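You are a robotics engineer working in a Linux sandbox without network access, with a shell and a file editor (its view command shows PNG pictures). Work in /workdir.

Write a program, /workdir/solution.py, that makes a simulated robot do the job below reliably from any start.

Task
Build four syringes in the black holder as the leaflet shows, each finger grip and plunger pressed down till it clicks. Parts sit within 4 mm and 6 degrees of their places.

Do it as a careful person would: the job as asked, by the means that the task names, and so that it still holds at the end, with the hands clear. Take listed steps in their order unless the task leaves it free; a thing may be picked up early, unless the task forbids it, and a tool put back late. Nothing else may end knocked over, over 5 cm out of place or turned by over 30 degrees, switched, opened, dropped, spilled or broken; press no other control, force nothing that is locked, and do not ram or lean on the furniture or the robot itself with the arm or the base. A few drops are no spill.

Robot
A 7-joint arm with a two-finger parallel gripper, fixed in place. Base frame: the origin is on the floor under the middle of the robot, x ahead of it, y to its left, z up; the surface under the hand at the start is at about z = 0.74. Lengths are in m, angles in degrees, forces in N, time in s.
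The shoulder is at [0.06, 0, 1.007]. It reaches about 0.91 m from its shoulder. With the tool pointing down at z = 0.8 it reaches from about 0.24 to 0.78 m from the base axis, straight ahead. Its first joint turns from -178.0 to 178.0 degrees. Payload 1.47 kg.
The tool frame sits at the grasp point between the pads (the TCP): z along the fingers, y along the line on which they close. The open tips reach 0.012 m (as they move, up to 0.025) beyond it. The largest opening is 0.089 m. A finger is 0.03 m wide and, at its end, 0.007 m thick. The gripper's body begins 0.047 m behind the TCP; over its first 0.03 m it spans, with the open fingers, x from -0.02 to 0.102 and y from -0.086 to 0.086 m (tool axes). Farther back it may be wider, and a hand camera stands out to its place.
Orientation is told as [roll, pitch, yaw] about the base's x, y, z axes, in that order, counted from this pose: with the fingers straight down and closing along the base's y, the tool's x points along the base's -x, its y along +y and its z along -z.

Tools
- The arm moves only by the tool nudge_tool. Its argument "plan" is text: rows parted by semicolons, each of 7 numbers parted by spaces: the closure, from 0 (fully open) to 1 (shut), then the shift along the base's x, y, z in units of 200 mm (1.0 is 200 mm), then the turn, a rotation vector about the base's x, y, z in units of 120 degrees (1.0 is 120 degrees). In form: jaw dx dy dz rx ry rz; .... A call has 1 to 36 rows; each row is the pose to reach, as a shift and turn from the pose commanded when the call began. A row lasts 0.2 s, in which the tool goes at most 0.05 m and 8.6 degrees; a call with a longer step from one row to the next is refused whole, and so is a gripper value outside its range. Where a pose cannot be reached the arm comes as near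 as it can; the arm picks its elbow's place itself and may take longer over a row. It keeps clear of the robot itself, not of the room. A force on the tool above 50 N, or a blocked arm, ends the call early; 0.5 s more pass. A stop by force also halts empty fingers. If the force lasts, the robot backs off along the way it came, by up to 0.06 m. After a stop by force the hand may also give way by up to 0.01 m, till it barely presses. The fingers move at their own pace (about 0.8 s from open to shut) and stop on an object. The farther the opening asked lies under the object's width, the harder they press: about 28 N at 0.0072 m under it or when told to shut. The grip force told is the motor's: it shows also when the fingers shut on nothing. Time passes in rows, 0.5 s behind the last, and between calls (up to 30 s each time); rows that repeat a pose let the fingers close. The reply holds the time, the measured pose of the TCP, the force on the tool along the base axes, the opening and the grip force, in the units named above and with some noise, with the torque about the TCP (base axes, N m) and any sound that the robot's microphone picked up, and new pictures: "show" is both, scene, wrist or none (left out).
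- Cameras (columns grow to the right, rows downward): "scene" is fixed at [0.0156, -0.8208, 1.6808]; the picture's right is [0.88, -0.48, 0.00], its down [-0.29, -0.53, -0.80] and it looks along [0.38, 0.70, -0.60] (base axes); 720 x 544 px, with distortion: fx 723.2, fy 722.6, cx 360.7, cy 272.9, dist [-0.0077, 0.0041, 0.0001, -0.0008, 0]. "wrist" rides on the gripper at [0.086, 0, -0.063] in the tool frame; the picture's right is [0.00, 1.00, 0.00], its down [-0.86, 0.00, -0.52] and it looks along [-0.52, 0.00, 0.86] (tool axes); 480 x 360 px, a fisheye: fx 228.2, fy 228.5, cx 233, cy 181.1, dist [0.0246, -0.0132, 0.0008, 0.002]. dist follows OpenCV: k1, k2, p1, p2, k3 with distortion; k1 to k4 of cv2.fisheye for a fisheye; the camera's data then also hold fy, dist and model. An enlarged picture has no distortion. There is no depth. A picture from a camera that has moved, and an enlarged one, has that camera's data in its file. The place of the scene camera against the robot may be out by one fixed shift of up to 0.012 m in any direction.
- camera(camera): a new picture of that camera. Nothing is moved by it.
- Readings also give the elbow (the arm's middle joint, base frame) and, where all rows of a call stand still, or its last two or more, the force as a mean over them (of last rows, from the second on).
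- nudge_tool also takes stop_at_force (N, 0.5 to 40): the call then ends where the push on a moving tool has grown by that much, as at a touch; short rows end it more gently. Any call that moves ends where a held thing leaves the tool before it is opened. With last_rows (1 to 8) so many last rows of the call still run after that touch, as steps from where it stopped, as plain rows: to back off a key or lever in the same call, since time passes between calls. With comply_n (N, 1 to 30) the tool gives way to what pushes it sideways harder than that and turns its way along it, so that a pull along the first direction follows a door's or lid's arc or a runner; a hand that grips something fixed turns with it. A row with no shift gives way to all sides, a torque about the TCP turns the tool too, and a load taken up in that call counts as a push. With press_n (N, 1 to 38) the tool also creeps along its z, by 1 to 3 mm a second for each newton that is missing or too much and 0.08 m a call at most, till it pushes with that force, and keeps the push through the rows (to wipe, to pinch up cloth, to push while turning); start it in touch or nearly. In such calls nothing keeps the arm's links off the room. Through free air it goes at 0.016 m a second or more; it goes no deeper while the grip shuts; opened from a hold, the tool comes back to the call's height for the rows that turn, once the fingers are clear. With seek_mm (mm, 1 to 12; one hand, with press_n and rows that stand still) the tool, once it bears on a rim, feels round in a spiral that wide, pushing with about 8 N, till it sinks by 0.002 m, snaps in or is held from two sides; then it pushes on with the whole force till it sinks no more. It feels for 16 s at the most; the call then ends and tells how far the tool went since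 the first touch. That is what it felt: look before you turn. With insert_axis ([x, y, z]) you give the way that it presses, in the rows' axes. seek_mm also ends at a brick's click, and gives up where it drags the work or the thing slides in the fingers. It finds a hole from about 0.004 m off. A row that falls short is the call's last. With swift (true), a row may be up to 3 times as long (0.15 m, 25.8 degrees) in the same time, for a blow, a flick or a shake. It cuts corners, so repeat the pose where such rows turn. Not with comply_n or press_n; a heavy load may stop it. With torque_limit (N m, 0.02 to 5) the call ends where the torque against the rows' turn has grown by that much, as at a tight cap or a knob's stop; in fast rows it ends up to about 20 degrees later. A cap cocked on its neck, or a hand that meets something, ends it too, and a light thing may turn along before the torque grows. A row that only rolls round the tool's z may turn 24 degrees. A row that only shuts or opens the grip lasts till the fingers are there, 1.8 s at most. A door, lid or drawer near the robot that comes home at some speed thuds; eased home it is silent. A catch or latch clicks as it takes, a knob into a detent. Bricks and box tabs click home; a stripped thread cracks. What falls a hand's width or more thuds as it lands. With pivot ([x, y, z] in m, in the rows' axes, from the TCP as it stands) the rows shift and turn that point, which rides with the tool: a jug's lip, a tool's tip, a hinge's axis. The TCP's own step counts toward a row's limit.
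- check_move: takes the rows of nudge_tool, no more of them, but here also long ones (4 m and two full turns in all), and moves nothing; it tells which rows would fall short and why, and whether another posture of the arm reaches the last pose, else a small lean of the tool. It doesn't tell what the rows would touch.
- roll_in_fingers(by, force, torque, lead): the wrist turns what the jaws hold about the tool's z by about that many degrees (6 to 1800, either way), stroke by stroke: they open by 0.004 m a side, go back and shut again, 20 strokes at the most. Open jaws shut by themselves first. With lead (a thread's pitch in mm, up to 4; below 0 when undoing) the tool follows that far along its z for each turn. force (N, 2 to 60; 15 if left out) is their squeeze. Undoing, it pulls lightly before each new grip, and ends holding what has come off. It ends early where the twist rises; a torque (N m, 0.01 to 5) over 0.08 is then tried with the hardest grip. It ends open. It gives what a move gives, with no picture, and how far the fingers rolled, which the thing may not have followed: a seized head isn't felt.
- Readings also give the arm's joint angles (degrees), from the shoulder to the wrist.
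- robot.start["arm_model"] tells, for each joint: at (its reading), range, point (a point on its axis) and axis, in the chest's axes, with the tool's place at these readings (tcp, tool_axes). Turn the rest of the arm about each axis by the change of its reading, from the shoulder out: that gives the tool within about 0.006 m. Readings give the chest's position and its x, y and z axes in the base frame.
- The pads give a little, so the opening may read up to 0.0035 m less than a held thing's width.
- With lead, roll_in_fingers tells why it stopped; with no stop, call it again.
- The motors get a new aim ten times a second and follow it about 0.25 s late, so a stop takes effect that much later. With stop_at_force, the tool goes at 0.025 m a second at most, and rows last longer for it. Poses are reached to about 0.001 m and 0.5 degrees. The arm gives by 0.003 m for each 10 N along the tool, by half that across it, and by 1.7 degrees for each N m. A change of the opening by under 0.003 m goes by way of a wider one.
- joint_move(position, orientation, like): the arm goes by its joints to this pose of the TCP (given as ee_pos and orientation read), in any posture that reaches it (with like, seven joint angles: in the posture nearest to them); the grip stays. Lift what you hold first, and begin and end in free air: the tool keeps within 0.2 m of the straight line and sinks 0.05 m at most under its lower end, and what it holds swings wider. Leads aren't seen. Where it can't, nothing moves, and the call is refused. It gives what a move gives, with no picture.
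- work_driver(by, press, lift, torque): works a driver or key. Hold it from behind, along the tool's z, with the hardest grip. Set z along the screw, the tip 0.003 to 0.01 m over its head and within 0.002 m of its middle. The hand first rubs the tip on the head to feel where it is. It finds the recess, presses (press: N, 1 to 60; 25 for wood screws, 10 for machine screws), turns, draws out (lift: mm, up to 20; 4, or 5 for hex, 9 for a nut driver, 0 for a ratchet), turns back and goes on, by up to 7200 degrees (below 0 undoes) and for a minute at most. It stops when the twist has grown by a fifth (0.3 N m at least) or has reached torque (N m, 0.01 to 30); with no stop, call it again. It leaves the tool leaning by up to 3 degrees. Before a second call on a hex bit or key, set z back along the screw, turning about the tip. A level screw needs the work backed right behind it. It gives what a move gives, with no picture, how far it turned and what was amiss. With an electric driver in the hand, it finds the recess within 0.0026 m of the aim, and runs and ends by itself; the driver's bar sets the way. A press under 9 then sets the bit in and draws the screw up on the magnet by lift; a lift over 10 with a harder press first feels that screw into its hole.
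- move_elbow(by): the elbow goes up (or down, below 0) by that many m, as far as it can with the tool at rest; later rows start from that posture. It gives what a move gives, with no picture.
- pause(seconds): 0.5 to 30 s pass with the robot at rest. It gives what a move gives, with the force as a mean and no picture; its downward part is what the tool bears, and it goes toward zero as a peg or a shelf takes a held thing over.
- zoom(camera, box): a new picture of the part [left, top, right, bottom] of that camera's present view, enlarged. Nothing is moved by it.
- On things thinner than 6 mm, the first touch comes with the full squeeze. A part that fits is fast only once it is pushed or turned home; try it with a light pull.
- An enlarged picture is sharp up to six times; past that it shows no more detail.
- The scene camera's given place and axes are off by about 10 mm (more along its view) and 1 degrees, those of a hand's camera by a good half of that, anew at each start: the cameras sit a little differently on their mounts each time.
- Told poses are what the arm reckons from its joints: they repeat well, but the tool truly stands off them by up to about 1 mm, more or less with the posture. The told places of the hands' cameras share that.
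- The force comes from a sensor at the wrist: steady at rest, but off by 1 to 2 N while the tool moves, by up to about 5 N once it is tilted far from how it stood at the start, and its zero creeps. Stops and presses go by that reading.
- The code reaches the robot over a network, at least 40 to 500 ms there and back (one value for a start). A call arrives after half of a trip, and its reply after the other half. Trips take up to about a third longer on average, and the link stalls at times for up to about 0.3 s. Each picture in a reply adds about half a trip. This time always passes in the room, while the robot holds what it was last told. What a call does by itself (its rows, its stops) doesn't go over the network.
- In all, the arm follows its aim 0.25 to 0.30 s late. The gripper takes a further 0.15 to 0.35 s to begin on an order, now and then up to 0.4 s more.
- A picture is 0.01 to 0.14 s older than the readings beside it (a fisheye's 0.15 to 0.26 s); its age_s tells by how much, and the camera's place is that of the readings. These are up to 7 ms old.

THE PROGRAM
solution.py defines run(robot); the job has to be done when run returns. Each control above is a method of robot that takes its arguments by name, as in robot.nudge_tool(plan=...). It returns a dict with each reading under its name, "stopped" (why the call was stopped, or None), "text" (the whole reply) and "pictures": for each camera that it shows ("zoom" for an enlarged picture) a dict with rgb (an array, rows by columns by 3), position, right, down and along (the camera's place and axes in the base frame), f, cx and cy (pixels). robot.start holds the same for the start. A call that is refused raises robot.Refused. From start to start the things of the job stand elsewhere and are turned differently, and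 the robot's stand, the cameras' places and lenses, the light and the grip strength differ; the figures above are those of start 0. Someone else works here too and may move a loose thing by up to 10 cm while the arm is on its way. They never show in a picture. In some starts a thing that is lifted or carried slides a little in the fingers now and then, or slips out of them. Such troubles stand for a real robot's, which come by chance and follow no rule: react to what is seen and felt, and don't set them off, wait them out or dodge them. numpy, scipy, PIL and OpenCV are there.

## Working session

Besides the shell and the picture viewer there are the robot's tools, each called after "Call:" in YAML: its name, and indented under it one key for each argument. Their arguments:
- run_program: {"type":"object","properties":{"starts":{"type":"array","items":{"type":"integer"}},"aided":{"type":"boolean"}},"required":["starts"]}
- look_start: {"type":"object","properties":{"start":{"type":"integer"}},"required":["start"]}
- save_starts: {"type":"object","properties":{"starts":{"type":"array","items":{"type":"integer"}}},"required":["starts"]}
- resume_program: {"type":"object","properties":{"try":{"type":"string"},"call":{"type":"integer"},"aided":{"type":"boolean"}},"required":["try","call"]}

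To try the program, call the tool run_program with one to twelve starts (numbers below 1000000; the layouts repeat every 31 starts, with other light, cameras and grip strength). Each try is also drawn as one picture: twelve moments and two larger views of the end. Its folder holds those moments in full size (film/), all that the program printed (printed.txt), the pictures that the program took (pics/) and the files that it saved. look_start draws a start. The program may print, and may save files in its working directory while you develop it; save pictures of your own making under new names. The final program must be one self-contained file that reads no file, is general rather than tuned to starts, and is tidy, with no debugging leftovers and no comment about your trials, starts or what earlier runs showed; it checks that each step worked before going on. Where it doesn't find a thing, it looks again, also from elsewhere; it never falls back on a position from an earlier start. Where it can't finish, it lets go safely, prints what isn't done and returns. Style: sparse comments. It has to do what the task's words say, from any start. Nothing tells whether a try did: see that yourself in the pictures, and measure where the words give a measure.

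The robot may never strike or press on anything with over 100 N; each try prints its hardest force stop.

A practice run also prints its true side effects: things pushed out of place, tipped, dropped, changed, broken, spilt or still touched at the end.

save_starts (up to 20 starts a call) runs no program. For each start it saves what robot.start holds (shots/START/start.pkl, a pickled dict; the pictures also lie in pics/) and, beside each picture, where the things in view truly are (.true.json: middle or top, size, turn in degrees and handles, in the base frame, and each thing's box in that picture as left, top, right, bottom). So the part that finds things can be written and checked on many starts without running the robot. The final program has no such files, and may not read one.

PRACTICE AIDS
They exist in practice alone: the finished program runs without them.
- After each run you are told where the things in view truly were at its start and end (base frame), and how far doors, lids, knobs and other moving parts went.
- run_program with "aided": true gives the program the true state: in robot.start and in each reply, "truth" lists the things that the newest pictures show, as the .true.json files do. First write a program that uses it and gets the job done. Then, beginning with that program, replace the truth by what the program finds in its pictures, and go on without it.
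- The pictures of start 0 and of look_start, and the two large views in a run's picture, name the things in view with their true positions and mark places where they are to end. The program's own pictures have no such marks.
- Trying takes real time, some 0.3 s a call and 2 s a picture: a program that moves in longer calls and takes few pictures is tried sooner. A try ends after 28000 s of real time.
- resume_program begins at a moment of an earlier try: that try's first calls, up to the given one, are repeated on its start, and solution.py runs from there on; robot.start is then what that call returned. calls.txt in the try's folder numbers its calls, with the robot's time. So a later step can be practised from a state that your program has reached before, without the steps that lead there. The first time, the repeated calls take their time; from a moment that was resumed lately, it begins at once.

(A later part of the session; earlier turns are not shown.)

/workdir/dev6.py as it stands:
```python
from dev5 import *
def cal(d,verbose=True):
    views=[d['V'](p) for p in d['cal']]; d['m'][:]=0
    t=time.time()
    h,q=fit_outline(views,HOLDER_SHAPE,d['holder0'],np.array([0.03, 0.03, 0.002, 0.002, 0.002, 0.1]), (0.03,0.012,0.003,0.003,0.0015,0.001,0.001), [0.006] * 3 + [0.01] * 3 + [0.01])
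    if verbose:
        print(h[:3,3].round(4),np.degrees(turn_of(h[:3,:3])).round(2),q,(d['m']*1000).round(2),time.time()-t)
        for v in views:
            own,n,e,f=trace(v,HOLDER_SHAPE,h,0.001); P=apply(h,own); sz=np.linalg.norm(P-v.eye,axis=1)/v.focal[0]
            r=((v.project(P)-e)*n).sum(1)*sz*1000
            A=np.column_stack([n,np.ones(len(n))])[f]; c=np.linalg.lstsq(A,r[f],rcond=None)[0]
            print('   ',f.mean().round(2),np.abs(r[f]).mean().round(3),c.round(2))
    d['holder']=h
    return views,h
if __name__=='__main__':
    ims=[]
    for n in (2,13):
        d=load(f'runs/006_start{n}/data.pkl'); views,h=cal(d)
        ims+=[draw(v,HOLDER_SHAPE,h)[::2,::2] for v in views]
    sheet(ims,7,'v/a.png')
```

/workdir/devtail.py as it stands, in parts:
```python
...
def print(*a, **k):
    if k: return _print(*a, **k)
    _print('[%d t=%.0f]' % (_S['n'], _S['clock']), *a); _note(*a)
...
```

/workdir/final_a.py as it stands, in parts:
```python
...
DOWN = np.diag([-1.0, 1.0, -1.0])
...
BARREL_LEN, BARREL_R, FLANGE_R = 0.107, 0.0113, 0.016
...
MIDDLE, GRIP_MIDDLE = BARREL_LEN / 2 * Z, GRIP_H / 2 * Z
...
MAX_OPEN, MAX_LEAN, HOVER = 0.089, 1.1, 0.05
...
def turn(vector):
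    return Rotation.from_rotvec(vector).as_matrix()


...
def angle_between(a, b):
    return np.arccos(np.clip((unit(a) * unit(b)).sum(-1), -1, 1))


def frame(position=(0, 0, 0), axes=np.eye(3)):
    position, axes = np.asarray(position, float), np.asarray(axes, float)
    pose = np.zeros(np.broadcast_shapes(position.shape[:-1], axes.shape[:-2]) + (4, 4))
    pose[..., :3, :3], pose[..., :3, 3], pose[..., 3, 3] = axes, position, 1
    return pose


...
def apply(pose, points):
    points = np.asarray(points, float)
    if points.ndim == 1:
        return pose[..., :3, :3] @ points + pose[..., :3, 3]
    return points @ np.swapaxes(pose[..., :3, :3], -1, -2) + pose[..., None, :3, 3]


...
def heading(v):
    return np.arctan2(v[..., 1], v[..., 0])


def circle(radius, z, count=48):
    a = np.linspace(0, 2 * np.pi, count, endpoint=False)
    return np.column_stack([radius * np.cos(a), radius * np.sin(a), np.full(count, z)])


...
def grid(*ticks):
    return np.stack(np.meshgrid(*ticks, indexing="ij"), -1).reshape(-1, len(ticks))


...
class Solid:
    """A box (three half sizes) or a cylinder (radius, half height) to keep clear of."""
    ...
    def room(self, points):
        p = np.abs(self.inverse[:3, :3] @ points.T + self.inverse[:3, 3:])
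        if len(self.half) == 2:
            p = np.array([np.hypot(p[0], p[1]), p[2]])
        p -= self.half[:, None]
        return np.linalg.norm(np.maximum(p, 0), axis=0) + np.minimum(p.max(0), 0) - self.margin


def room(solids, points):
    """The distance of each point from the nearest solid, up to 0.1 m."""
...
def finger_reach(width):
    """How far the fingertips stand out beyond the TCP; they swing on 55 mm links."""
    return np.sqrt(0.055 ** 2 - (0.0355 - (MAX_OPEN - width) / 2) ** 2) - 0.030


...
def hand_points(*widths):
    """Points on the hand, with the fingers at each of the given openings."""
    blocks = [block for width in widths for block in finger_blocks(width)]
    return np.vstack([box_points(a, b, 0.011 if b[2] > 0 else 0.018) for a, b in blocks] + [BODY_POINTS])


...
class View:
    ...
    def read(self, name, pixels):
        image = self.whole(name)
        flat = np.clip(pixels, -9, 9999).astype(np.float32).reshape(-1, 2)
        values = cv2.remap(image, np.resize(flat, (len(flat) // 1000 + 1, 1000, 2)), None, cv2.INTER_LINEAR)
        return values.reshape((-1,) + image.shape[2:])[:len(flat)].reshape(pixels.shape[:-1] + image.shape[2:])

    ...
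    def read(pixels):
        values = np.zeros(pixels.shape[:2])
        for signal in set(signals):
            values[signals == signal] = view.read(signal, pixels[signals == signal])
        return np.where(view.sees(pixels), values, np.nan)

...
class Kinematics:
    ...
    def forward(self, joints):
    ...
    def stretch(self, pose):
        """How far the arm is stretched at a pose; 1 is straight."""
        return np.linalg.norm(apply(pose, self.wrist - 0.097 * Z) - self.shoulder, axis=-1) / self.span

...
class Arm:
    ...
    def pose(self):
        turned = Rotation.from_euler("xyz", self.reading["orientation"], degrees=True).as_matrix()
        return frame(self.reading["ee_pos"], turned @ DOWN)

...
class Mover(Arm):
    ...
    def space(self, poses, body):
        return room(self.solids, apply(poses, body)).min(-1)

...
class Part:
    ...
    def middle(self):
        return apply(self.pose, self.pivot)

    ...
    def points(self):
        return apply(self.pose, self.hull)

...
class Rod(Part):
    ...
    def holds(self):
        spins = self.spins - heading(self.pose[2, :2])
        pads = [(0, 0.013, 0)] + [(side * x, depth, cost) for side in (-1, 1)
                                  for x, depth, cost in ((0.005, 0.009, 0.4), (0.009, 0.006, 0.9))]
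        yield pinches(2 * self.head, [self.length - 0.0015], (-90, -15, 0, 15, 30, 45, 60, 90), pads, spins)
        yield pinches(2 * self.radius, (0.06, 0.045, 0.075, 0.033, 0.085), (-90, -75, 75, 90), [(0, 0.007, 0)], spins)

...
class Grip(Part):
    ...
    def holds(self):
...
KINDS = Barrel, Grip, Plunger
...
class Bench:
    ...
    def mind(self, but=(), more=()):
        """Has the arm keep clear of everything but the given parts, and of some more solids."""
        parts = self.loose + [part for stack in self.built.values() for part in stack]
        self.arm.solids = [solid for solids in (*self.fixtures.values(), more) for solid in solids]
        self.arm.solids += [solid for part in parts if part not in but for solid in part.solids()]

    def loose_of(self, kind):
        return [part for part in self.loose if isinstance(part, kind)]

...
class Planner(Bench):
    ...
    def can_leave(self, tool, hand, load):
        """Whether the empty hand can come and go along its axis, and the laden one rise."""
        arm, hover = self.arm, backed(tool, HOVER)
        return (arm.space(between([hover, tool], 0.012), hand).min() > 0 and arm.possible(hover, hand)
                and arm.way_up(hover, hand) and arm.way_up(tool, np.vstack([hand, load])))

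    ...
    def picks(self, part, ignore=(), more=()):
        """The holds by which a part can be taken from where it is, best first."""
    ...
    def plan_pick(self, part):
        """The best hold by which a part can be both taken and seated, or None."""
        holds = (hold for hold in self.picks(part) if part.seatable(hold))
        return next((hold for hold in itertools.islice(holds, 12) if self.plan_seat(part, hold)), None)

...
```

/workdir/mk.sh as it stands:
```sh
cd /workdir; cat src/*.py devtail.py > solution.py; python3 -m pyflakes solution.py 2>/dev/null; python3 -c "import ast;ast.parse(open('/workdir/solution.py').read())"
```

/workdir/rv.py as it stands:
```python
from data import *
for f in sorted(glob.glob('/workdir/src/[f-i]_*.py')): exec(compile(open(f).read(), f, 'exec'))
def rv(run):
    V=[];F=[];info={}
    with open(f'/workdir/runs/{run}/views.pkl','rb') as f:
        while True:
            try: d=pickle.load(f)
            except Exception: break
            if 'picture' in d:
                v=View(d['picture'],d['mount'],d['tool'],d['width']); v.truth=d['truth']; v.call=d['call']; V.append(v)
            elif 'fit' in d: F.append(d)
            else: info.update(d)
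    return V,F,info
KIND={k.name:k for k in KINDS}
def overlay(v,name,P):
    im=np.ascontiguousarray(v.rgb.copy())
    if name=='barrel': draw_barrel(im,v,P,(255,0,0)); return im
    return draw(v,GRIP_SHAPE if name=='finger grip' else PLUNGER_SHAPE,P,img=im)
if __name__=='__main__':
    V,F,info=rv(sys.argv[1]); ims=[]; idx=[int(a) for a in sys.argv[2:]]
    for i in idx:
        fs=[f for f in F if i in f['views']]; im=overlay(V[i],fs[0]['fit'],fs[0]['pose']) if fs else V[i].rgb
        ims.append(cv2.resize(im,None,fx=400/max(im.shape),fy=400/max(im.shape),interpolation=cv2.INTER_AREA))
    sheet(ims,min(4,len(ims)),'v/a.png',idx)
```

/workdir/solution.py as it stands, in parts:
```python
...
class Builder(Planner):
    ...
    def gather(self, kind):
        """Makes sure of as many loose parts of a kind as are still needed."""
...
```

```bash
cd /workdir; cat dev20.py; cat data.py | head -60; ls shots | tr '\n' ' '; ls runs/022_start21 runs/022_start21/film; ls runs/022_start21/pics | wc -l
```

```text
# offline planner test on the collected layouts
from data import *
for f in sorted(glob.glob('/workdir/src/[f-i]_*.py')): exec(compile(open(f).read(), f, 'exec'))
from dev13 import tpose
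class R: pass
def setup(n):
    d=get(n); r=R(); r.start=d['start']; b=Builder(r); b.holder=frame(d['holder'][:3,3],turn(heading(d['holder'][:3,0])*Z)); holder=b.holder
    b.fixtures['walls']=[Solid(holder, (0.57, 0, 0.5), (0.1, 1, 0.5), 0.01), Solid(holder, (0, 0.78, 0.5), (1, 0.1, 0.5), 0.01)]
    b.fixtures["holder"] = [Solid(b.holder, PLATE / 2 * Z, (0.036, 0.187, PLATE / 2), 0.001)] + [Solid(b.holder, (0, y, SOCKET_TOP / 2), (SOCKET_R, SOCKET_TOP / 2), 0.002) for y in SOCKETS]
    b.note_furniture([d['V'](w) for w,f in d['survey']])
    for t in d['truth']:
        c=np.array(t['centre'])
        if t['name']=='finger grip': p=Grip(frame(c-0.005*Z,turn(np.radians(t['yaw'])*Z)))
        elif t['name']=='plunger': p=Plunger(frame(c-0.055*Z))
        elif t['name']=='glass barrel':
            if t['tilt']<3: p=Barrel(frame(c-MIDDLE))
            else:
                V=[d['V'](q) for u,q in d['close'] if u['centre']==t['centre']] or [d['V'](f) for w,f in d['survey'] if f]
                F=find_barrels(V,0.74,lambda P:np.linalg.norm((P-c)[:,:2],axis=1)<0.06,40000,15) or [(frame(c,axes_along((-0.69,0.38,0.616)))@frame(-MIDDLE),0)]
                p=Barrel(F[0][0])
        else: continue
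        p.sure=True
        if not b.known(p): b.loose.append(p)
    return b
if __name__=='__main__':
  for n in [int(a) for a in sys.argv[1:]]:
    b=setup(n); H=np.linalg.inv(b.holder); pickle.dump((b.holder,[(p.name,p.pose) for p in b.loose]),open(f'v/parts{n}.pkl','wb'))
    print(n,'cramped',[b.cramped(g) for g in b.loose_of(Grip)])
    for kind in KINDS:
        o=[]
        while b.loose_of(kind) and b.missing(kind):
            t0=time.time()
            for p in sorted(b.loose_of(kind), key=lambda part: -round(part.pose[2, 2])):
                h=b.plan_pick(p)
                if h is not None: break
            if h is None:
                h=next(b.picks(p),None); b.loose.remove(p)
                if h:
                    for k,pose in enumerate(itertools.islice(b.free_places(p,h),25)):
                        if b.plan_pick(kind(pose)): break
                    o.append('ASIDE(w%.0f sw%.0f k%d to %s %.1fs)'%(h.width*1000,np.degrees(np.arctan2(-h.pose[0,2],-h.pose[2,2])),k,apply(H,pose[:3,3])[:2].round(2),time.time()-t0)); b.loose.append(kind(pose)); continue
                o.append('FAIL %s tilt %.0f %.1fs'%(apply(H,p.middle)[:2].round(2),np.degrees(np.arccos(p.pose[2,2])),time.time()-t0)); y,g=b.seats(kind)[0]
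            else:
                T=p.pose@np.linalg.inv(h.pose); b.mind([p]); sp=b.arm.space(T,hand_points(h.width,h.gape)); y,g=b.plan_seat(p,h); b.loose.remove(p)
                o.append('[t%.0f sw%.0f ln%.0f q%.0f/%.0f sp%.0f%s]'%(np.degrees(angle_between(p.pose[:3,2],Z)),np.degrees(np.arctan2(-h.pose[0,2],-h.pose[2,2])),np.degrees(angle_between(T[:3,2],-Z)),np.degrees(b.arm.kinematics.roll(T)),np.degrees(b.arm.kinematics.roll(g@np.linalg.inv(h.pose))),sp*1000,' WING' if h.width>0.05 else ''))
            p.pose=g; b.built[y].append(p)
        if kind is not Plunger or 'FAIL' in ''.join(o): print(n,kind.name[:5],' '.join(o),flush=True)
from dev6 import *
import os
PATHS={n:f'runs/007_start{n}/data.pkl' for n in (5,8,14)}
PATHS.update({n:f'runs/008_start{n}/data.pkl' for n in (0,4,6,7,9,10,11,12)})
PATHS.update({n:f'runs/006_start{n}/data.pkl' for n in (2,13)})
PATHS={n:p for n,p in sorted(PATHS.items()) if os.path.exists(p)}
def get(n):
    d=load(PATHS[n])
    if n in (2,13): cal(d,False)
    else: d['m'][:]=d['mount']
    return d
def draw_barrel(im,v,P,col,label=None,k=1):
    for a in v.project(arcs(P[None],v.eye,RINGS[::2],BARREL_R,np.linspace(-90,90,9)))[0]: cv2.polylines(im,[(a*k).round().astype(np.int32)],False,col,1,cv2.LINE_AA)
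    a=v.project(arcs(P[None],v.eye,0.107,0.016,np.arange(0,361,20)))[0,0]; cv2.polylines(im,[(a*k).round().astype(np.int32)],False,col,1,cv2.LINE_AA)
    t=(v.project(P[:3,3])*k).round().astype(int); cv2.circle(im,tuple(t),3,col,1)
    if label: cv2.putText(im,label,tuple(t+5),0,.5,col,1,cv2.LINE_AA)
0 1 10 11 12 13 14 15 2 3 4 5 6 7 8 9 runs/022_start21:
calls.txt
film
film.png
pics
printed.txt
solution.py

runs/022_start21/film:
00_0s.png
01_47s.png
02_136s.png
03_226s.png
04_463s.png
05_726s.png
06_1004s.png
07_1244s.png
08_1702s.png
09_2119s.png
10_2768s.png
11_2997s.png
2134
```

View /workdir/runs/023_start21/pics/000_scene.png

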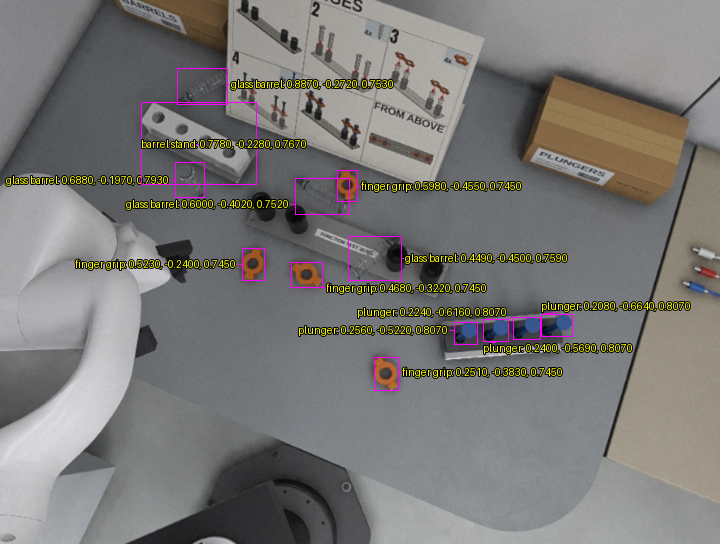

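View /workdir/runs/022_start21/film.png

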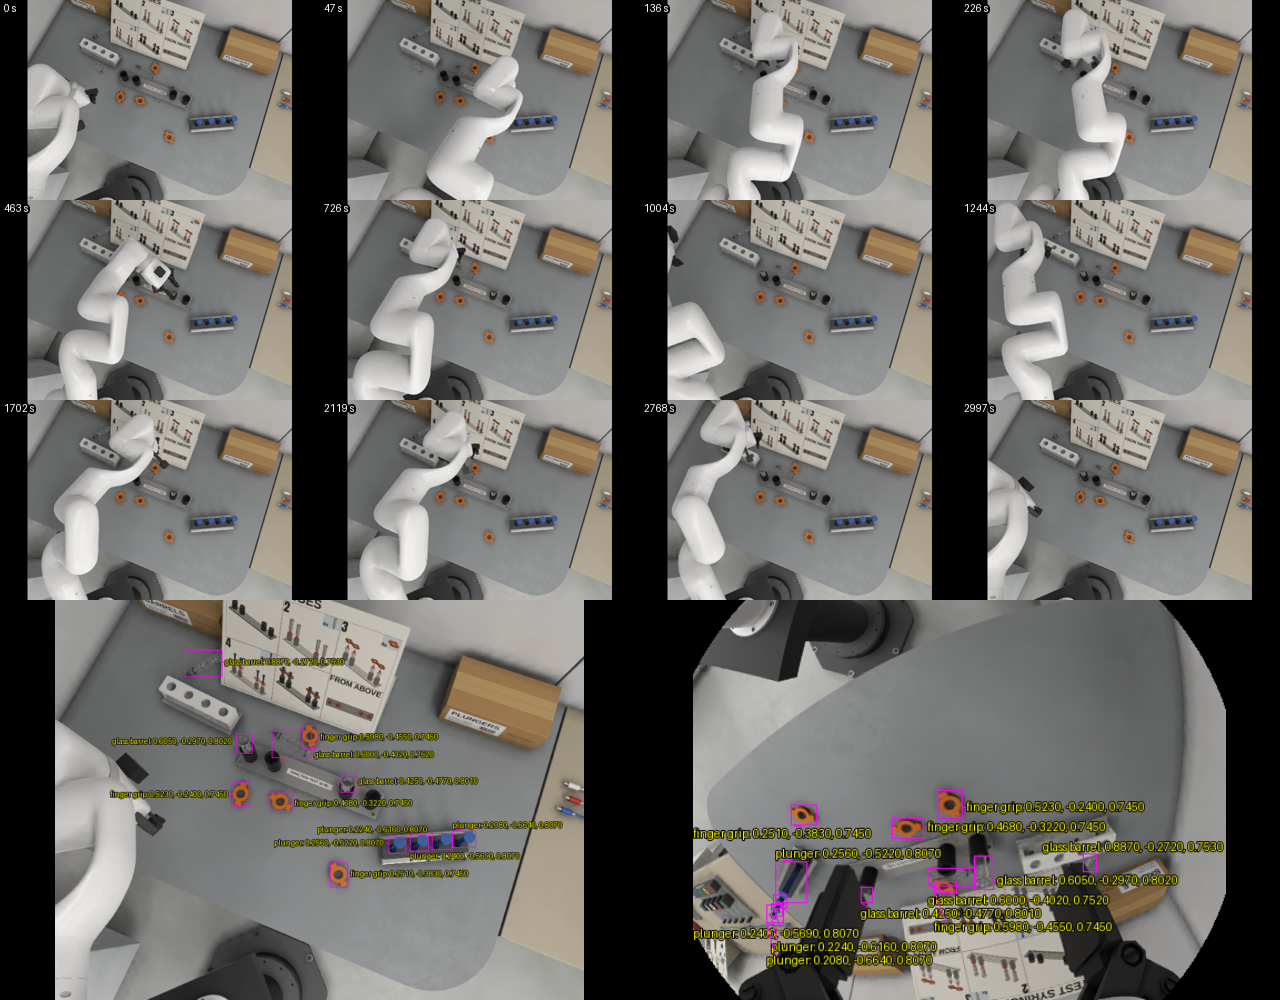

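```bash
cd /workdir; cat > devdump.py <<'E'


# ---- dev: dumps the map when nothing can be reached
class _Stop(Exception): pass
def _dump(s, name):
    fx = {k: [(np.linalg.inv(x.inverse), x.half, x.margin) for x in v] for k, v in s.fixtures.items()}
    st = {k: v for k, v in s.arm.robot.start.items()}
    _pickle.dump(dict(start=st, holder=s.holder, table=s.arm.table, fixtures=fx, loose=[(p.name, p.pose, p.sure) for p in s.loose],
                      built={y: [(p.name, p.pose) for p in v] for y, v in s.built.items()}), open(name, 'wb'))
_take = Builder.take
_D = dict(n=0)
def _take2(s, kind):
    try:
        s.gather(kind); _dump(s, 'map%d.pkl' % _D['n']); _D['n'] += 1
        _take(s, kind)
    except Trouble as t:
        if 'can be reached' in str(t): _dump(s, 'stuck.pkl'); raise _Stop()
        raise
Builder.take = _take2
E
sh mk.sh; cat devdump.py >> solution.py; cat runs/023_start21/pics/000_scene.true.json 2>/dev/null | head -c 1500; ls runs/023_start21/pics
```

```text
000_scene.json
000_scene.png
000_wrist.json
000_wrist.png
```

Call:
run_program:
  starts: [21]
  aided: true

```text
start 21: the program ran to its end; ended at 498 s after 247 calls; force stops 0; side effects: none; picture: runs/024_start21/film.png
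truly, at the start (base frame, m): glass barrel middle [0.688, -0.197, 0.793], turned 68.0 degrees; glass barrel middle [0.6, -0.402, 0.752], turned 126.0 degrees; glass barrel middle [0.887, -0.272, 0.753], turned 9.0 degrees; glass barrel middle [0.449, -0.45, 0.759], turned -163.0 degrees; finger grip middle [0.523, -0.24, 0.745], turned -37.0 degrees; plunger middle [0.256, -0.522, 0.807], turned -108.0 degrees; finger grip middle [0.598, -0.455, 0.745], turned 166.0 degrees; plunger middle [0.24, -0.569, 0.807], turned -88.0 degrees; finger grip middle [0.468, -0.322, 0.745], turned -147.0 degrees; plunger middle [0.224, -0.616, 0.807], turned -68.0 degrees; finger grip middle [0.251, -0.383, 0.745], turned 7.0 degrees; plunger middle [0.208, -0.664, 0.807], turned -48.0 degrees; barrel stand middle [0.778, -0.228, 0.767], turned -50.0 degrees
truly, at the end (base frame, m): glass barrel middle [0.606, -0.297, 0.801], turned -82.0 degrees; glass barrel middle [0.6, -0.402, 0.752], turned 126.0 degrees; glass barrel middle [0.887, -0.272, 0.753], turned 9.0 degrees; glass barrel middle [0.426, -0.477, 0.801], turned -69.0 degrees; finger grip middle [0.523, -0.24, 0.745], turned -37.0 degrees; plunger middle [0.256, -0.522, 0.807], turned -108.0 degrees; finger grip middle [0.598, -0.455, 0.745], turned 166.0 degrees; plunger middle [0.24, -0.569, 0.807], turned -88.0 degrees; finger grip middle [0.468, -0.322, 0.745], turned -147.0 degrees; plunger middle [0.224, -0.616, 0.807], turned -68.0 degrees; finger grip middle [0.251, -0.383, 0.745], turned 7.0 degrees; plunger middle [0.208, -0.664, 0.807], turned -48.0 degrees; plunger stand middle [0.232, -0.593, 0.755], turned -18.0 degrees; leaflet middle [0.744, -0.513, 0.873], turned -135.0 degrees
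[86 t=179] Setback: a barrel cannot be seen from close by.
[87 t=180] Setback: a barrel cannot be seen from close by.
[193 t=356] surveyed again
[247 t=497] CRASH Traceback (most recent call last):
  File "solution.py", line 2017, in _take2
    _take(s, kind)
    ~~~~~^^^^^^^^^
  File "solution.py", line 1855, in take
    raise Trouble(f"no {kind.name} can be reached")
<run_path>.Trouble: no barrel can be reached

During handling of the above exception, another exception occurred:

Traceback (most recent call last):
  File "solution.py", line 2000, in run
    try: _run(rec)
         ~~~~^^^^^
  File "solution.py", line 1921, in run
    builder.build()
    ~~~~~~~~~~~~~^^
  File "solution.py", line 1906, in build
    setbacks += not self.attempt(step)
                    ~~~~~~~~~~~~^^^^^^
  File "solution.py", line 1893, in attempt
    step()
    ~~~~^^
  File "solution.py", line 2019, in _take2
    if 'can be reached' in str(t): _dump(s, 'stuck.pkl'); raise _Stop()
                                                          ^^^^^^^^^^^^^
<run_path>._Stop

[247 t=497] real 621 cpu 68 pics 120 MB 445
```

```bash
cd /workdir; cp final_a.py solution.py; grep -E '^## ' runs/024_start21/calls.log | grep -E 'noted barrel|fit barrel.* ok|holder' | cut -c1-250 | tail -22
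cat > mapload.py <<'E'
import pickle,glob,sys,time
for f in sorted(glob.glob('/workdir/src/*.py')): exec(compile(open(f).read(), f, 'exec'))
KIND={k.name:k for k in KINDS}
class R: pass
def load(path):
    d=pickle.load(open(path,'rb')); r=R(); r.start=d['start']; b=Builder(r); b.holder=d['holder']; b.arm.table=d['table']; b.surveys=1
    b.fixtures={k:[Solid(p,0*Z,h,m) for p,h,m in v] for k,v in d['fixtures'].items()}
    def mk(n,p,s=True):
        q=KIND[n](p); q.sure=s; return q
    b.loose=[mk(*x) for x in d['loose']]; b.built={y:[mk(*x) for x in v] for y,v in d['built'].items()}
    return b
def plot(b,path='v/a.png',centre=None,scale=1500,extra=()):
    c=b.holder[:2,3] if centre is None else np.array(centre)
    n=700; g=grid(np.arange(n),np.arange(n)); b.mind(); im=np.full((n*n,3),255,np.uint8)
    for z,col in ((0.1,(200,200,255)),(0.04,(150,200,150)),(0.005,(90,90,90))):
        P=np.column_stack([c[0]-(g[:,0]-n/2)/scale,c[1]-(g[:,1]-n/2)/scale,np.full(len(g),b.arm.table+z)])
        r=room(b.arm.solids,P); im[(r<0)&(r>-0.003)]=col
    im=im.reshape(n,n,3)
    for P,col in extra:
        for p in P: cv2.circle(im,(int(n/2-(p[1]-c[1])*scale),int(n/2-(p[0]-c[0])*scale)),1,col,-1)
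    cv2.imwrite(path,im)
E
python3 - <<'E'
exec(open('/workdir/mapload.py').read())
b=load('/workdir/runs/024_start21/stuck.pkl'); k=b.arm.kinematics
print(b.holder[:3,3], k.shoulder, k.span, k.wrist, np.degrees(k.limits).round().tolist()); print(k.points.round(3))
for p in b.loose: print(p.name,p.sure,p.middle.round(3),p.pose[:3,2].round(2))
for n,v in b.fixtures.items():
    for s in v[:2]: print(n,np.linalg.inv(s.inverse)[:3,3].round(3),np.degrees(heading(np.linalg.inv(s.inverse)[:3,0])).round(),s.half)
plot(b,centre=(0.72,-0.33),scale=1400)
E
```

```text
## [29 t=66] holder [ 0.4932 -0.4093  0.7399] -45.0 mount [-3.  -3.9  3.9 -6.4 -3.1  5.8 -0.3]
## [63 t=112] noted barrel: [ 0.598 -0.402  0.756] [ 0.45  -0.45   0.758] [ 0.688 -0.197  0.794] [ 0.888 -0.271  0.752] [ 0.889 -0.29   0.755] [ 0.793 -0.372  0.753] [ 0.752 -0.339  0.753] [ 0.704 -0.243  0.783]
## [70 t=143]   fit barrel v[33, 34] ok q=0.93/0.93 [ 0.6011 -0.401   0.7522] tilt 87.4 err [1. 1. 0.] ttilt 87
## [76 t=155]   fit barrel v[35, 36] ok q=0.97/0.97 [ 0.45   -0.4496  0.7594] tilt 90.6 err [1. 0. 0.] ttilt 90
## [83 t=173]   fit barrel v[37, 38] ok q=1.10/1.10 [ 0.6887 -0.1964  0.7934] tilt 0.1 err [1. 1. 0.] ttilt 0
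## [193 t=356] noted barrel: [ 0.601 -0.401  0.752]* [ 0.45  -0.45   0.759]* [ 0.689 -0.196  0.793]* [ 0.88  -0.27   0.759] [ 0.371 -0.533  0.797] [ 0.866 -0.282  0.765] [ 0.136 -0.687  0.764] [ 0.737 -0.311  0.779] [ 0.692 -0.42   0.765] [ 0.09  -0.
## [200 t=397]   fit barrel v[109, 110] ok q=0.48/0.85 [ 0.8884 -0.2709  0.7523] tilt 87.3 err [ 1.  1. -1.] ttilt 88
## [205 t=408]   fit barrel v[111] ok q=1.07/1.07 [ 0.6891 -0.1961  0.7938] tilt 0.1 err [1. 1. 1.] ttilt 0
## [208 t=413]   fit barrel v[112] ok q=1.20/1.20 [ 0.6887 -0.1956  0.7944] tilt 0.3 err [1. 1. 1.] ttilt 0
## [215 t=428]   fit barrel v[113] ok q=0.98/0.98 [ 0.6083 -0.2965  0.8968] tilt 0.2 err [1. 0. 1.] ttilt 0
## [226 t=451]   fit barrel v[115] ok q=1.00/1.00 [ 0.4494 -0.4491  0.7596] tilt 89.1 err [0. 1. 1.] ttilt 90
## [229 t=456]   fit barrel v[116] ok q=1.03/1.03 [ 0.449  -0.4495  0.7593] tilt 90.6 err [-0.  0.  0.] ttilt 90
## [236 t=473]   fit barrel v[117] ok q=0.90/0.90 [ 0.4268 -0.4769  0.8981] tilt 0.3 err [1. 1. 0.] ttilt 1
[ 0.49320573 -0.40931741  0.73992775] [6.0000e-02 2.4000e-05 1.0069e+00] 0.7188849776514656 [ 1.98760513e-05  1.98039073e-05 -1.49800064e-01] [[-175.0, 175.0], [-116.0, 118.0], [-175.0, 175.0], [-3.0, 181.0], [-175.0, 175.0], [-95.0, 178.0], [-175.0, 175.0]]
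[[ 0.06   0.     1.007]
 [ 0.06   0.     1.007]
 [ 0.01   0.044  1.292]
 [ 0.058  0.028  1.303]
 [ 0.388 -0.092  1.286]
 [ 0.388 -0.092  1.286]
 [ 0.459 -0.119  1.189]]
barrel False [ 0.601 -0.401  0.752] [-0.82 -0.57  0.05]
finger grip False [ 0.468 -0.322  0.745] [0. 0. 1.]
finger grip False [ 0.524 -0.241  0.743] [0. 0. 1.]
finger grip False [ 0.598 -0.455  0.745] [0. 0. 1.]
finger grip False [ 0.252 -0.382  0.745] [0. 0. 1.]
plunger False [ 0.207 -0.66   0.805] [0. 0. 1.]
plunger False [ 0.256 -0.52   0.805] [0. 0. 1.]
plunger False [ 0.239 -0.571  0.805] [0. 0. 1.]
plunger False [ 0.223 -0.614  0.805] [0. 0. 1.]
barrel False [ 0.888 -0.271  0.752] [ 0.15 -0.99  0.05]
walls [ 0.9   -0.809  1.24 ] -45.0 [0.1 1.  0.5]
walls [1.042 0.147 1.24 ] -45.0 [1.  0.1 0.5]
leaflet [ 0.789 -0.558  0.827] -45.0 [0.1  0.21 0.15]
holder [ 0.493 -0.409  0.744] -45.0 [0.036 0.187 0.004]
holder [ 0.38  -0.522  0.772] -45.0 [0.018 0.032]
stand [ 0.773 -0.229  0.744] 129.0 [0.034 0.106 0.004]
stand [ 0.773 -0.229  0.767] 129.0 [0.022  0.099  0.0275]
cases [ 0.477 -0.901  0.783] -42.0 [0.07  0.125 0.043]
cases [ 1.074 -0.304  0.783] -46.0 [0.07  0.125 0.043]
rack [ 0.207 -0.66   0.755] 0.0 [0.043  0.0155]
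rack [ 0.256 -0.52   0.755] 0.0 [0.043  0.0155]
```

View /workdir/v/a.png

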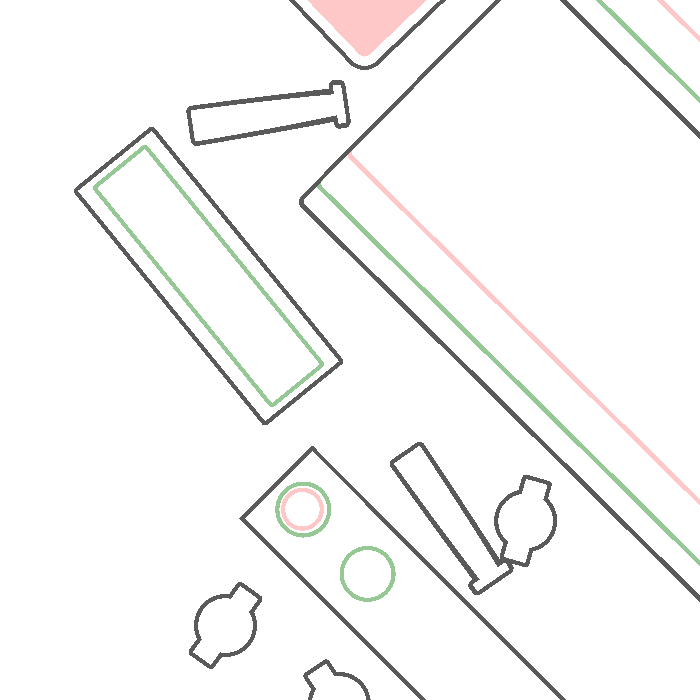

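```bash
cd /workdir; ls runs/024_start21/*.pkl; cat > dev48.py <<'E'
exec(open('/workdir/mapload.py').read())
for m in ('map0','map1','stuck'):
    b=load('/workdir/runs/024_start21/%s.pkl'%m); k=b.arm.kinematics
    for p in b.loose_of(Barrel):
        print(m,p.middle.round(3),'plan',b.plan_pick(p) is not None,'picks',len(list(itertools.islice(b.picks(p),10))))
p=b.loose_of(Barrel)[0]
for m in ('map0','stuck'):
  b=load('/workdir/runs/024_start21/%s.pkl'%m); p=min(b.loose_of(Barrel),key=lambda p:abs(p.middle[0]-.6))
  for width,poses,costs in p.holds():
    hand,tools=hand_points(width,width+0.01),p.pose@np.linalg.inv(poses); b.mind([p])
    lean,roll=angle_between(tools[:,:3,2],-Z),np.abs(k.roll(tools)); low=(tools[:,2,:3]@hand.T).min(1)+tools[:,2,3]
    ok=(lean<MAX_LEAN)&(roll<2.85)&(low>b.arm.table+.0012)&(k.stretch(tools)<.995); idx=np.flatnonzero(ok)
    sp=np.array([b.arm.space(tools[i],hand) for i in idx])
    for j in np.argsort(-sp)[:4]:
        i=idx[j]; P=apply(tools[i],hand); rs=[(s.room(P).min(),np.linalg.inv(s.inverse)[:3,3].round(2),hand[s.room(P).argmin()].round(3)) for s in b.arm.solids]; rs.sort(key=lambda r:r[0])
        print(m,'w%.0f lean %.0f roll %.0f lvl %.0f'%(width*1000,np.degrees(lean[i]),np.degrees(roll[i]),1000*apply(np.linalg.inv(poses[i]),0.02*Z)[2]),['%.0f %s %s'%(1000*r[0],r[1],r[2]) for r in rs[:2]], bool(b.can_leave(tools[i],hand,apply(poses[i],p.hull))))
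E
python3 dev48.py
```

```text
runs/024_start21/map0.pkl
runs/024_start21/map1.pkl
runs/024_start21/map2.pkl
runs/024_start21/stuck.pkl
runs/024_start21/views.pkl
map0 [ 0.601 -0.401  0.752] plan False picks 0
map0 [ 0.45  -0.45   0.759] plan True picks 10
map0 [ 0.689 -0.196  0.793] plan True picks 10
map0 [ 0.888 -0.271  0.752] plan False picks 0
map1 [ 0.601 -0.401  0.752] plan False picks 0
map1 [ 0.45  -0.45   0.759] plan True picks 10
map1 [ 0.888 -0.271  0.752] plan False picks 0
stuck [ 0.601 -0.401  0.752] plan False picks 0
stuck [ 0.888 -0.271  0.752] plan False picks 0
map0 w32 lean 27 roll 76 lvl 97 ['-3 [ 0.6  -0.46  0.74] [-0.016  0.028  0.024]', '-2 [ 0.49 -0.41  0.74] [-0.016 -0.028  0.024]'] False
map0 w32 lean 3 roll 105 lvl 96 ['-4 [ 0.6  -0.46  0.74] [-0.016 -0.028  0.024]', '-4 [ 0.6  -0.46  0.74] [ 0.005 -0.023  0.025]'] False
map0 w32 lean 3 roll 75 lvl 97 ['-4 [ 0.6  -0.46  0.74] [0.016 0.028 0.024]', '-4 [ 0.6  -0.46  0.74] [-0.005  0.023  0.025]'] False
map0 w32 lean 3 roll 104 lvl 114 ['-4 [ 0.6  -0.46  0.74] [-0.016 -0.023  0.025]', '-3 [ 0.6  -0.46  0.74] [-0.016 -0.028  0.024]'] False
map0 w23 lean 12 roll 73 lvl 74 ['-3 [ 0.6  -0.46  0.74] [-0.016  0.023  0.025]', '-1 [ 0.6  -0.46  0.74] [-0.016  0.023  0.025]'] False
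map0 w23 lean 12 roll 107 lvl 74 ['-3 [ 0.6  -0.46  0.74] [ 0.016 -0.023  0.025]', '-1 [ 0.6  -0.46  0.74] [ 0.016 -0.023  0.025]'] False
map0 w23 lean 3 roll 106 lvl 85 ['-5 [ 0.6  -0.46  0.74] [ 0.016 -0.023  0.025]', '-2 [ 0.6  -0.46  0.74] [ 0.005 -0.023  0.025]'] False
map0 w23 lean 3 roll 74 lvl 85 ['-5 [ 0.6  -0.46  0.74] [-0.016  0.023  0.025]', '-2 [ 0.6  -0.46  0.74] [-0.005  0.023  0.025]'] False
stuck w32 lean 27 roll 76 lvl 97 ['-3 [ 0.6  -0.46  0.74] [-0.016  0.028  0.024]', '-2 [ 0.49 -0.41  0.74] [-0.016 -0.028  0.024]'] False
stuck w32 lean 3 roll 105 lvl 96 ['-4 [ 0.6  -0.46  0.74] [-0.016 -0.028  0.024]', '-4 [ 0.6  -0.46  0.74] [ 0.005 -0.023  0.025]'] False
stuck w32 lean 3 roll 75 lvl 97 ['-4 [ 0.6  -0.46  0.74] [0.016 0.028 0.024]', '-4 [ 0.6  -0.46  0.74] [-0.005  0.023  0.025]'] False
stuck w32 lean 3 roll 104 lvl 114 ['-4 [ 0.6  -0.46  0.74] [-0.016 -0.023  0.025]', '-3 [ 0.6  -0.46  0.74] [-0.016 -0.028  0.024]'] False
stuck w23 lean 12 roll 73 lvl 74 ['-3 [ 0.6  -0.46  0.74] [-0.016  0.023  0.025]', '-1 [ 0.6  -0.46  0.74] [-0.016  0.023  0.025]'] False
stuck w23 lean 12 roll 107 lvl 74 ['-3 [ 0.6  -0.46  0.74] [ 0.016 -0.023  0.025]', '-1 [ 0.6  -0.46  0.74] [ 0.016 -0.023  0.025]'] False
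stuck w23 lean 3 roll 106 lvl 85 ['-5 [ 0.6  -0.46  0.74] [ 0.016 -0.023  0.025]', '-2 [ 0.6  -0.46  0.74] [ 0.005 -0.023  0.025]'] False
stuck w23 lean 3 roll 74 lvl 85 ['-5 [ 0.6  -0.46  0.74] [-0.016  0.023  0.025]', '-2 [ 0.6  -0.46  0.74] [-0.005  0.023  0.025]'] False
```

```bash
cd /workdir; cat > dev49.py <<'E'
exec(open('/workdir/mapload.py').read())
b=load('/workdir/runs/024_start21/stuck.pkl'); k=b.arm.kinematics
p=max(b.loose_of(Barrel),key=lambda p:p.middle[0]); print(p.pose[:3,3], apply(p.pose,BARREL_LEN*Z))
# true reach
best=0
for q4 in np.arange(-3,45,3):
    j=np.radians([0,90,0,q4,0,90,0]); T,pts,ax=k.forward(j); print(q4, round(np.linalg.norm(pts[5]-k.shoulder),4), end='; ')
print()
def wristdist(T):
    P=apply(T,k.wrist-0.097*Z)-k.shoulder; z=T[...,:3,2]; al=(P*z).sum(-1); pe=np.sqrt((P*P).sum(-1)-al**2)
    return np.hypot(al,pe-0.076)
b.mind([p])
for s in b.arm.solids: s.margin=0.001
rng=np.random.default_rng(0)
for level,w in ((0.005,0.009),(0.012,0.014),(0.028,0.0226),(0.04,0.0226),(0.055,0.0226),(0.07,0.0226)):
    N=60000
    sw=rng.uniform(-160,160,N); spin=rng.uniform(0,2*np.pi,N); side=rng.uniform(-.013,.013,N); dep=rng.uniform(0.001,0.01,N)
    poses=frame(np.column_stack([side,0*side,finger_reach(w)-dep]),turn(np.radians(sw)[:,None]*Y)@DOWN)@frame(-level*Z)@frame(axes=turn(spin[:,None]*Z))
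    tools=p.pose@np.linalg.inv(poses); hand=hand_points(w,w+0.006)
    lean=angle_between(tools[:,:3,2],-Z); low=(tools[:,2,:3]@hand.T).min(1)+tools[:,2,3]-b.arm.table; wd=wristdist(tools)
    idx=np.flatnonzero((lean<1.3)&(low>0.0)&(wd<0.67)&(np.abs(k.roll(tools))<3.0))
    if not len(idx): print(level,'none'); continue
    sp=np.concatenate([b.arm.space(tools[s],hand) for s in np.array_split(idx,len(idx)//60+1)])
    for lim in (0,-0.005):
        good=idx[sp>lim]
        if len(good):
            i=good[wd[good].argmin()]; print(level,lim,len(good),'wd %.4f stretch %.3f lean %.0f swing %.0f rollq7 %.0f side %.0f dep %.0f low %.1f z'%(wd[i],k.stretch(tools[i]),np.degrees(lean[i]),sw[i],np.degrees(k.roll(tools[i])),side[i]*1e3,dep[i]*1e3,low[i]*1e3),tools[i,:3,2].round(2),'y',tools[i,:3,1].round(2))
        else: print(level,lim,'no room; best',sp.max().round(3),len(idx))
E
python3 dev49.py; python3 rv.py 024_start21 109 110
```

```text
[ 0.88045652 -0.21809372  0.74975868] [ 0.89625251 -0.32379901  0.75484579]
-3 0.6325; 0 0.6361; 3 0.6392; 6 0.6419; 9 0.6441; 12 0.646; 15 0.6474; 18 0.6483; 21 0.6488; 24 0.6489; 27 0.6485; 30 0.6476; 33 0.6464; 36 0.6447; 39 0.6425; 42 0.6399; 
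0.005 0 no room; best -0.012 21
0.005 -0.005 no room; best -0.012 21
0.012 0 no room; best -0.013 13
0.012 -0.005 no room; best -0.013 13
0.028 0 no room; best -0.007 2
0.028 -0.005 no room; best -0.007 2
0.04 none
0.055 0 no room; best -0.006 2
0.055 -0.005 no room; best -0.006 2
0.07 0 no room; best -0.021 1
0.07 -0.005 no room; best -0.021 1
```

View /workdir/v/a.png

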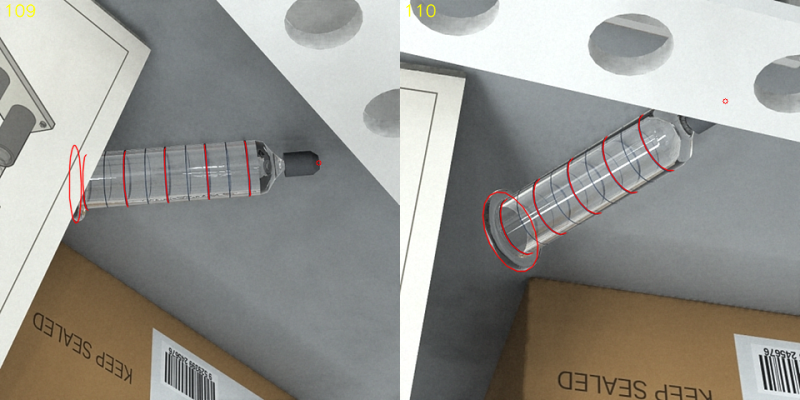

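```bash
cd /workdir; nproc; cat > dev50.py <<'E'
exec(open('/workdir/mapload.py').read())
b=load('/workdir/runs/024_start21/stuck.pkl'); k=b.arm.kinematics
p=max(b.loose_of(Barrel),key=lambda p:p.middle[0])
def wristdist(T):
    P=apply(T,k.wrist-0.097*Z)-k.shoulder; z=T[...,:3,2]; al=(P*z).sum(-1); pe=np.sqrt((P*P).sum(-1)-al**2)
    return np.hypot(al,pe-0.076)
b.mind([p])
for s in b.arm.solids: s.margin=0.0
rng=np.random.default_rng(0)
HANDS={w:hand_points(w+0.004) for w in (0.009,0.0226,0.032)}
def evalu(P,w,x):
    level,sw,spin,side,dep=x.T
    poses=frame(np.column_stack([side,0*side,finger_reach(w)-dep]),turn(np.radians(sw)[:,None]*Y)@DOWN)@frame(-level[:,None]*Z)@frame(axes=turn(spin[:,None]*Z))
    tools=P@np.linalg.inv(poses); hand=HANDS[w]
    low=(tools[:,2,:3]@hand.T).min(1)+tools[:,2,3]-b.arm.table; wd=0.6485-wristdist(tools)
    v=np.minimum(low+0.001,wd); sp=np.full(len(v),-1.0); idx=np.argsort(-v)[:120]
    sp[idx]=b.arm.space(tools[idx],hand)
    return np.minimum(v,sp),low,wd,sp,tools
def best(P,verbose=False):
    out=[]
    for w,l0,l1 in ((0.009,0.002,0.012),(0.0226,0.027,0.1),(0.032,0.1055,0.1056)):
        lo=np.array([l0,-170,-1,-.013,0.001]); hi=np.array([l1,170,7,.013,0.012])
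        x=rng.uniform(lo,hi,(6000,5)); v=evalu(P,w,x)[0]; E=x[np.argsort(-v)[:20]]
        for it in range(10):
            x=np.vstack([E,np.clip(np.repeat(E,20,0)+rng.normal(size=(400,5))*(0.01,10,0.15,0.004,0.002)*0.8**it,lo,hi)]); r=evalu(P,w,x); o=np.argsort(-r[0]); E=x[o[:20]]
        i=o[0]; out.append(r[0][i])
        if verbose: print(w,'v %.1f low %.1f wd %.1f sp %.1f'%tuple(1000*r[j][i] for j in range(4)),x[i].round(3),'z',r[4][i,:3,2].round(2),'x',r[4][i,:3,0].round(2),'q7 %.0f'%np.degrees(k.roll(r[4][i])))
    return out
if __name__=='__main__':
    best(p.pose,True)
    apex=apply(p.pose,-0.18*Z)
    for d in (0.01,0.02,0.03):
        R=frame(apex,turn(-d/0.233*Z))@frame(-apex); P=R@p.pose; print('rolled',d,apply(P,MIDDLE).round(3),'room',room(b.arm.solids,apply(P,p.hull)).min().round(3)); best(P,True)
E
time python3 dev50.py
```

```text
2
0.009 v -10.1 low 0.4 wd 1.3 sp -10.1 [1.200e-02 8.616e+01 6.928e+00 1.300e-02 1.000e-03] z [ 0.66  0.13 -0.74] x [-0.19  0.98  0.  ] q7 -118
0.0226 v -6.3 low -2.3 wd -1.9 sp -6.3 [ 4.400e-02  8.719e+01  6.956e+00 -1.300e-02  1.000e-03] z [ 0.64  0.11 -0.76] x [-0.18  0.98 -0.01] q7 -118
0.032 v -12.6 low -8.3 wd -7.7 sp -12.6 [ 1.06000e-01  1.05268e+02  6.04000e-01 -6.00000e-03  1.00000e-03] z [ 0.71 -0.19 -0.67] x [ 0.04  0.97 -0.23] q7 -114
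rolled 0.01 [ 0.878 -0.272  0.752] room 0.01
0.009 v -12.4 low 2.1 wd 3.1 sp -12.4 [3.00000e-03 1.03295e+02 9.12000e-01 1.30000e-02 1.00000e-03] z [ 0.47 -0.22 -0.85] x [ 0.    0.97 -0.25] q7 -109
0.0226 v -1.8 low 0.3 wd 1.0 sp -1.8 [ 6.00000e-02 -1.12517e+02  3.97500e+00 -1.30000e-02  1.00000e-03] z [ 0.52 -0.37 -0.77] x [-0.1  -0.92  0.37] q7 70
0.032 v -9.9 low -5.7 wd -4.6 sp -9.9 [ 1.06000e-01 -1.23131e+02  3.88700e+00 -5.00000e-03  1.00000e-03] z [ 0.56 -0.52 -0.65] x [-0.24 -0.85  0.48] q7 73
rolled 0.02 [ 0.868 -0.273  0.752] room 0.001
0.009 v -11.9 low 2.5 wd 5.1 sp -11.9 [ 1.20000e-02 -1.05261e+02  4.07300e+00 -1.30000e-02  1.00000e-03] z [ 0.44 -0.28 -0.85] x [-0.06 -0.96  0.28] q7 73
0.0226 v 0.0 low -0.9 wd 0.1 sp 0.0 [ 6.5000e-02  8.3173e+01  7.0200e-01 -1.2000e-02  1.0000e-03] z [ 0.62  0.12 -0.78] x [-0.14  0.99  0.05] q7 -116
0.032 v -13.6 low -4.5 wd -3.5 sp -13.6 [ 1.0600e-01  9.4053e+01  7.0000e+00 -1.3000e-02  2.0000e-03] z [ 0.62 -0.07 -0.78] x [-0.02  0.99 -0.1 ] q7 -114
rolled 0.03 [ 0.858 -0.273  0.752] room -0.008
0.009 v -11.9 low 3.0 wd 4.0 sp -11.9 [1.200e-02 9.352e+01 9.170e-01 1.200e-02 1.000e-03] z [ 0.45 -0.09 -0.89] x [ 0.01  0.99 -0.1 ] q7 -108
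0.0226 v 1.1 low 0.2 wd 5.7 sp 1.1 [ 7.8000e-02  8.3557e+01  6.9990e+00 -1.2000e-02  1.0000e-03] z [ 0.61  0.09 -0.78] x [-0.09  1.    0.04] q7 -114
0.032 v -15.2 low -3.5 wd -1.7 sp -15.2 [ 1.0600e-01  9.3983e+01  7.9200e-01 -1.3000e-02  2.0000e-03] z [ 0.56 -0.1  -0.82] x [ 0.02  0.99 -0.11] q7 -112
real	0m5.779s
user	0m8.830s
sys	0m2.629s
```

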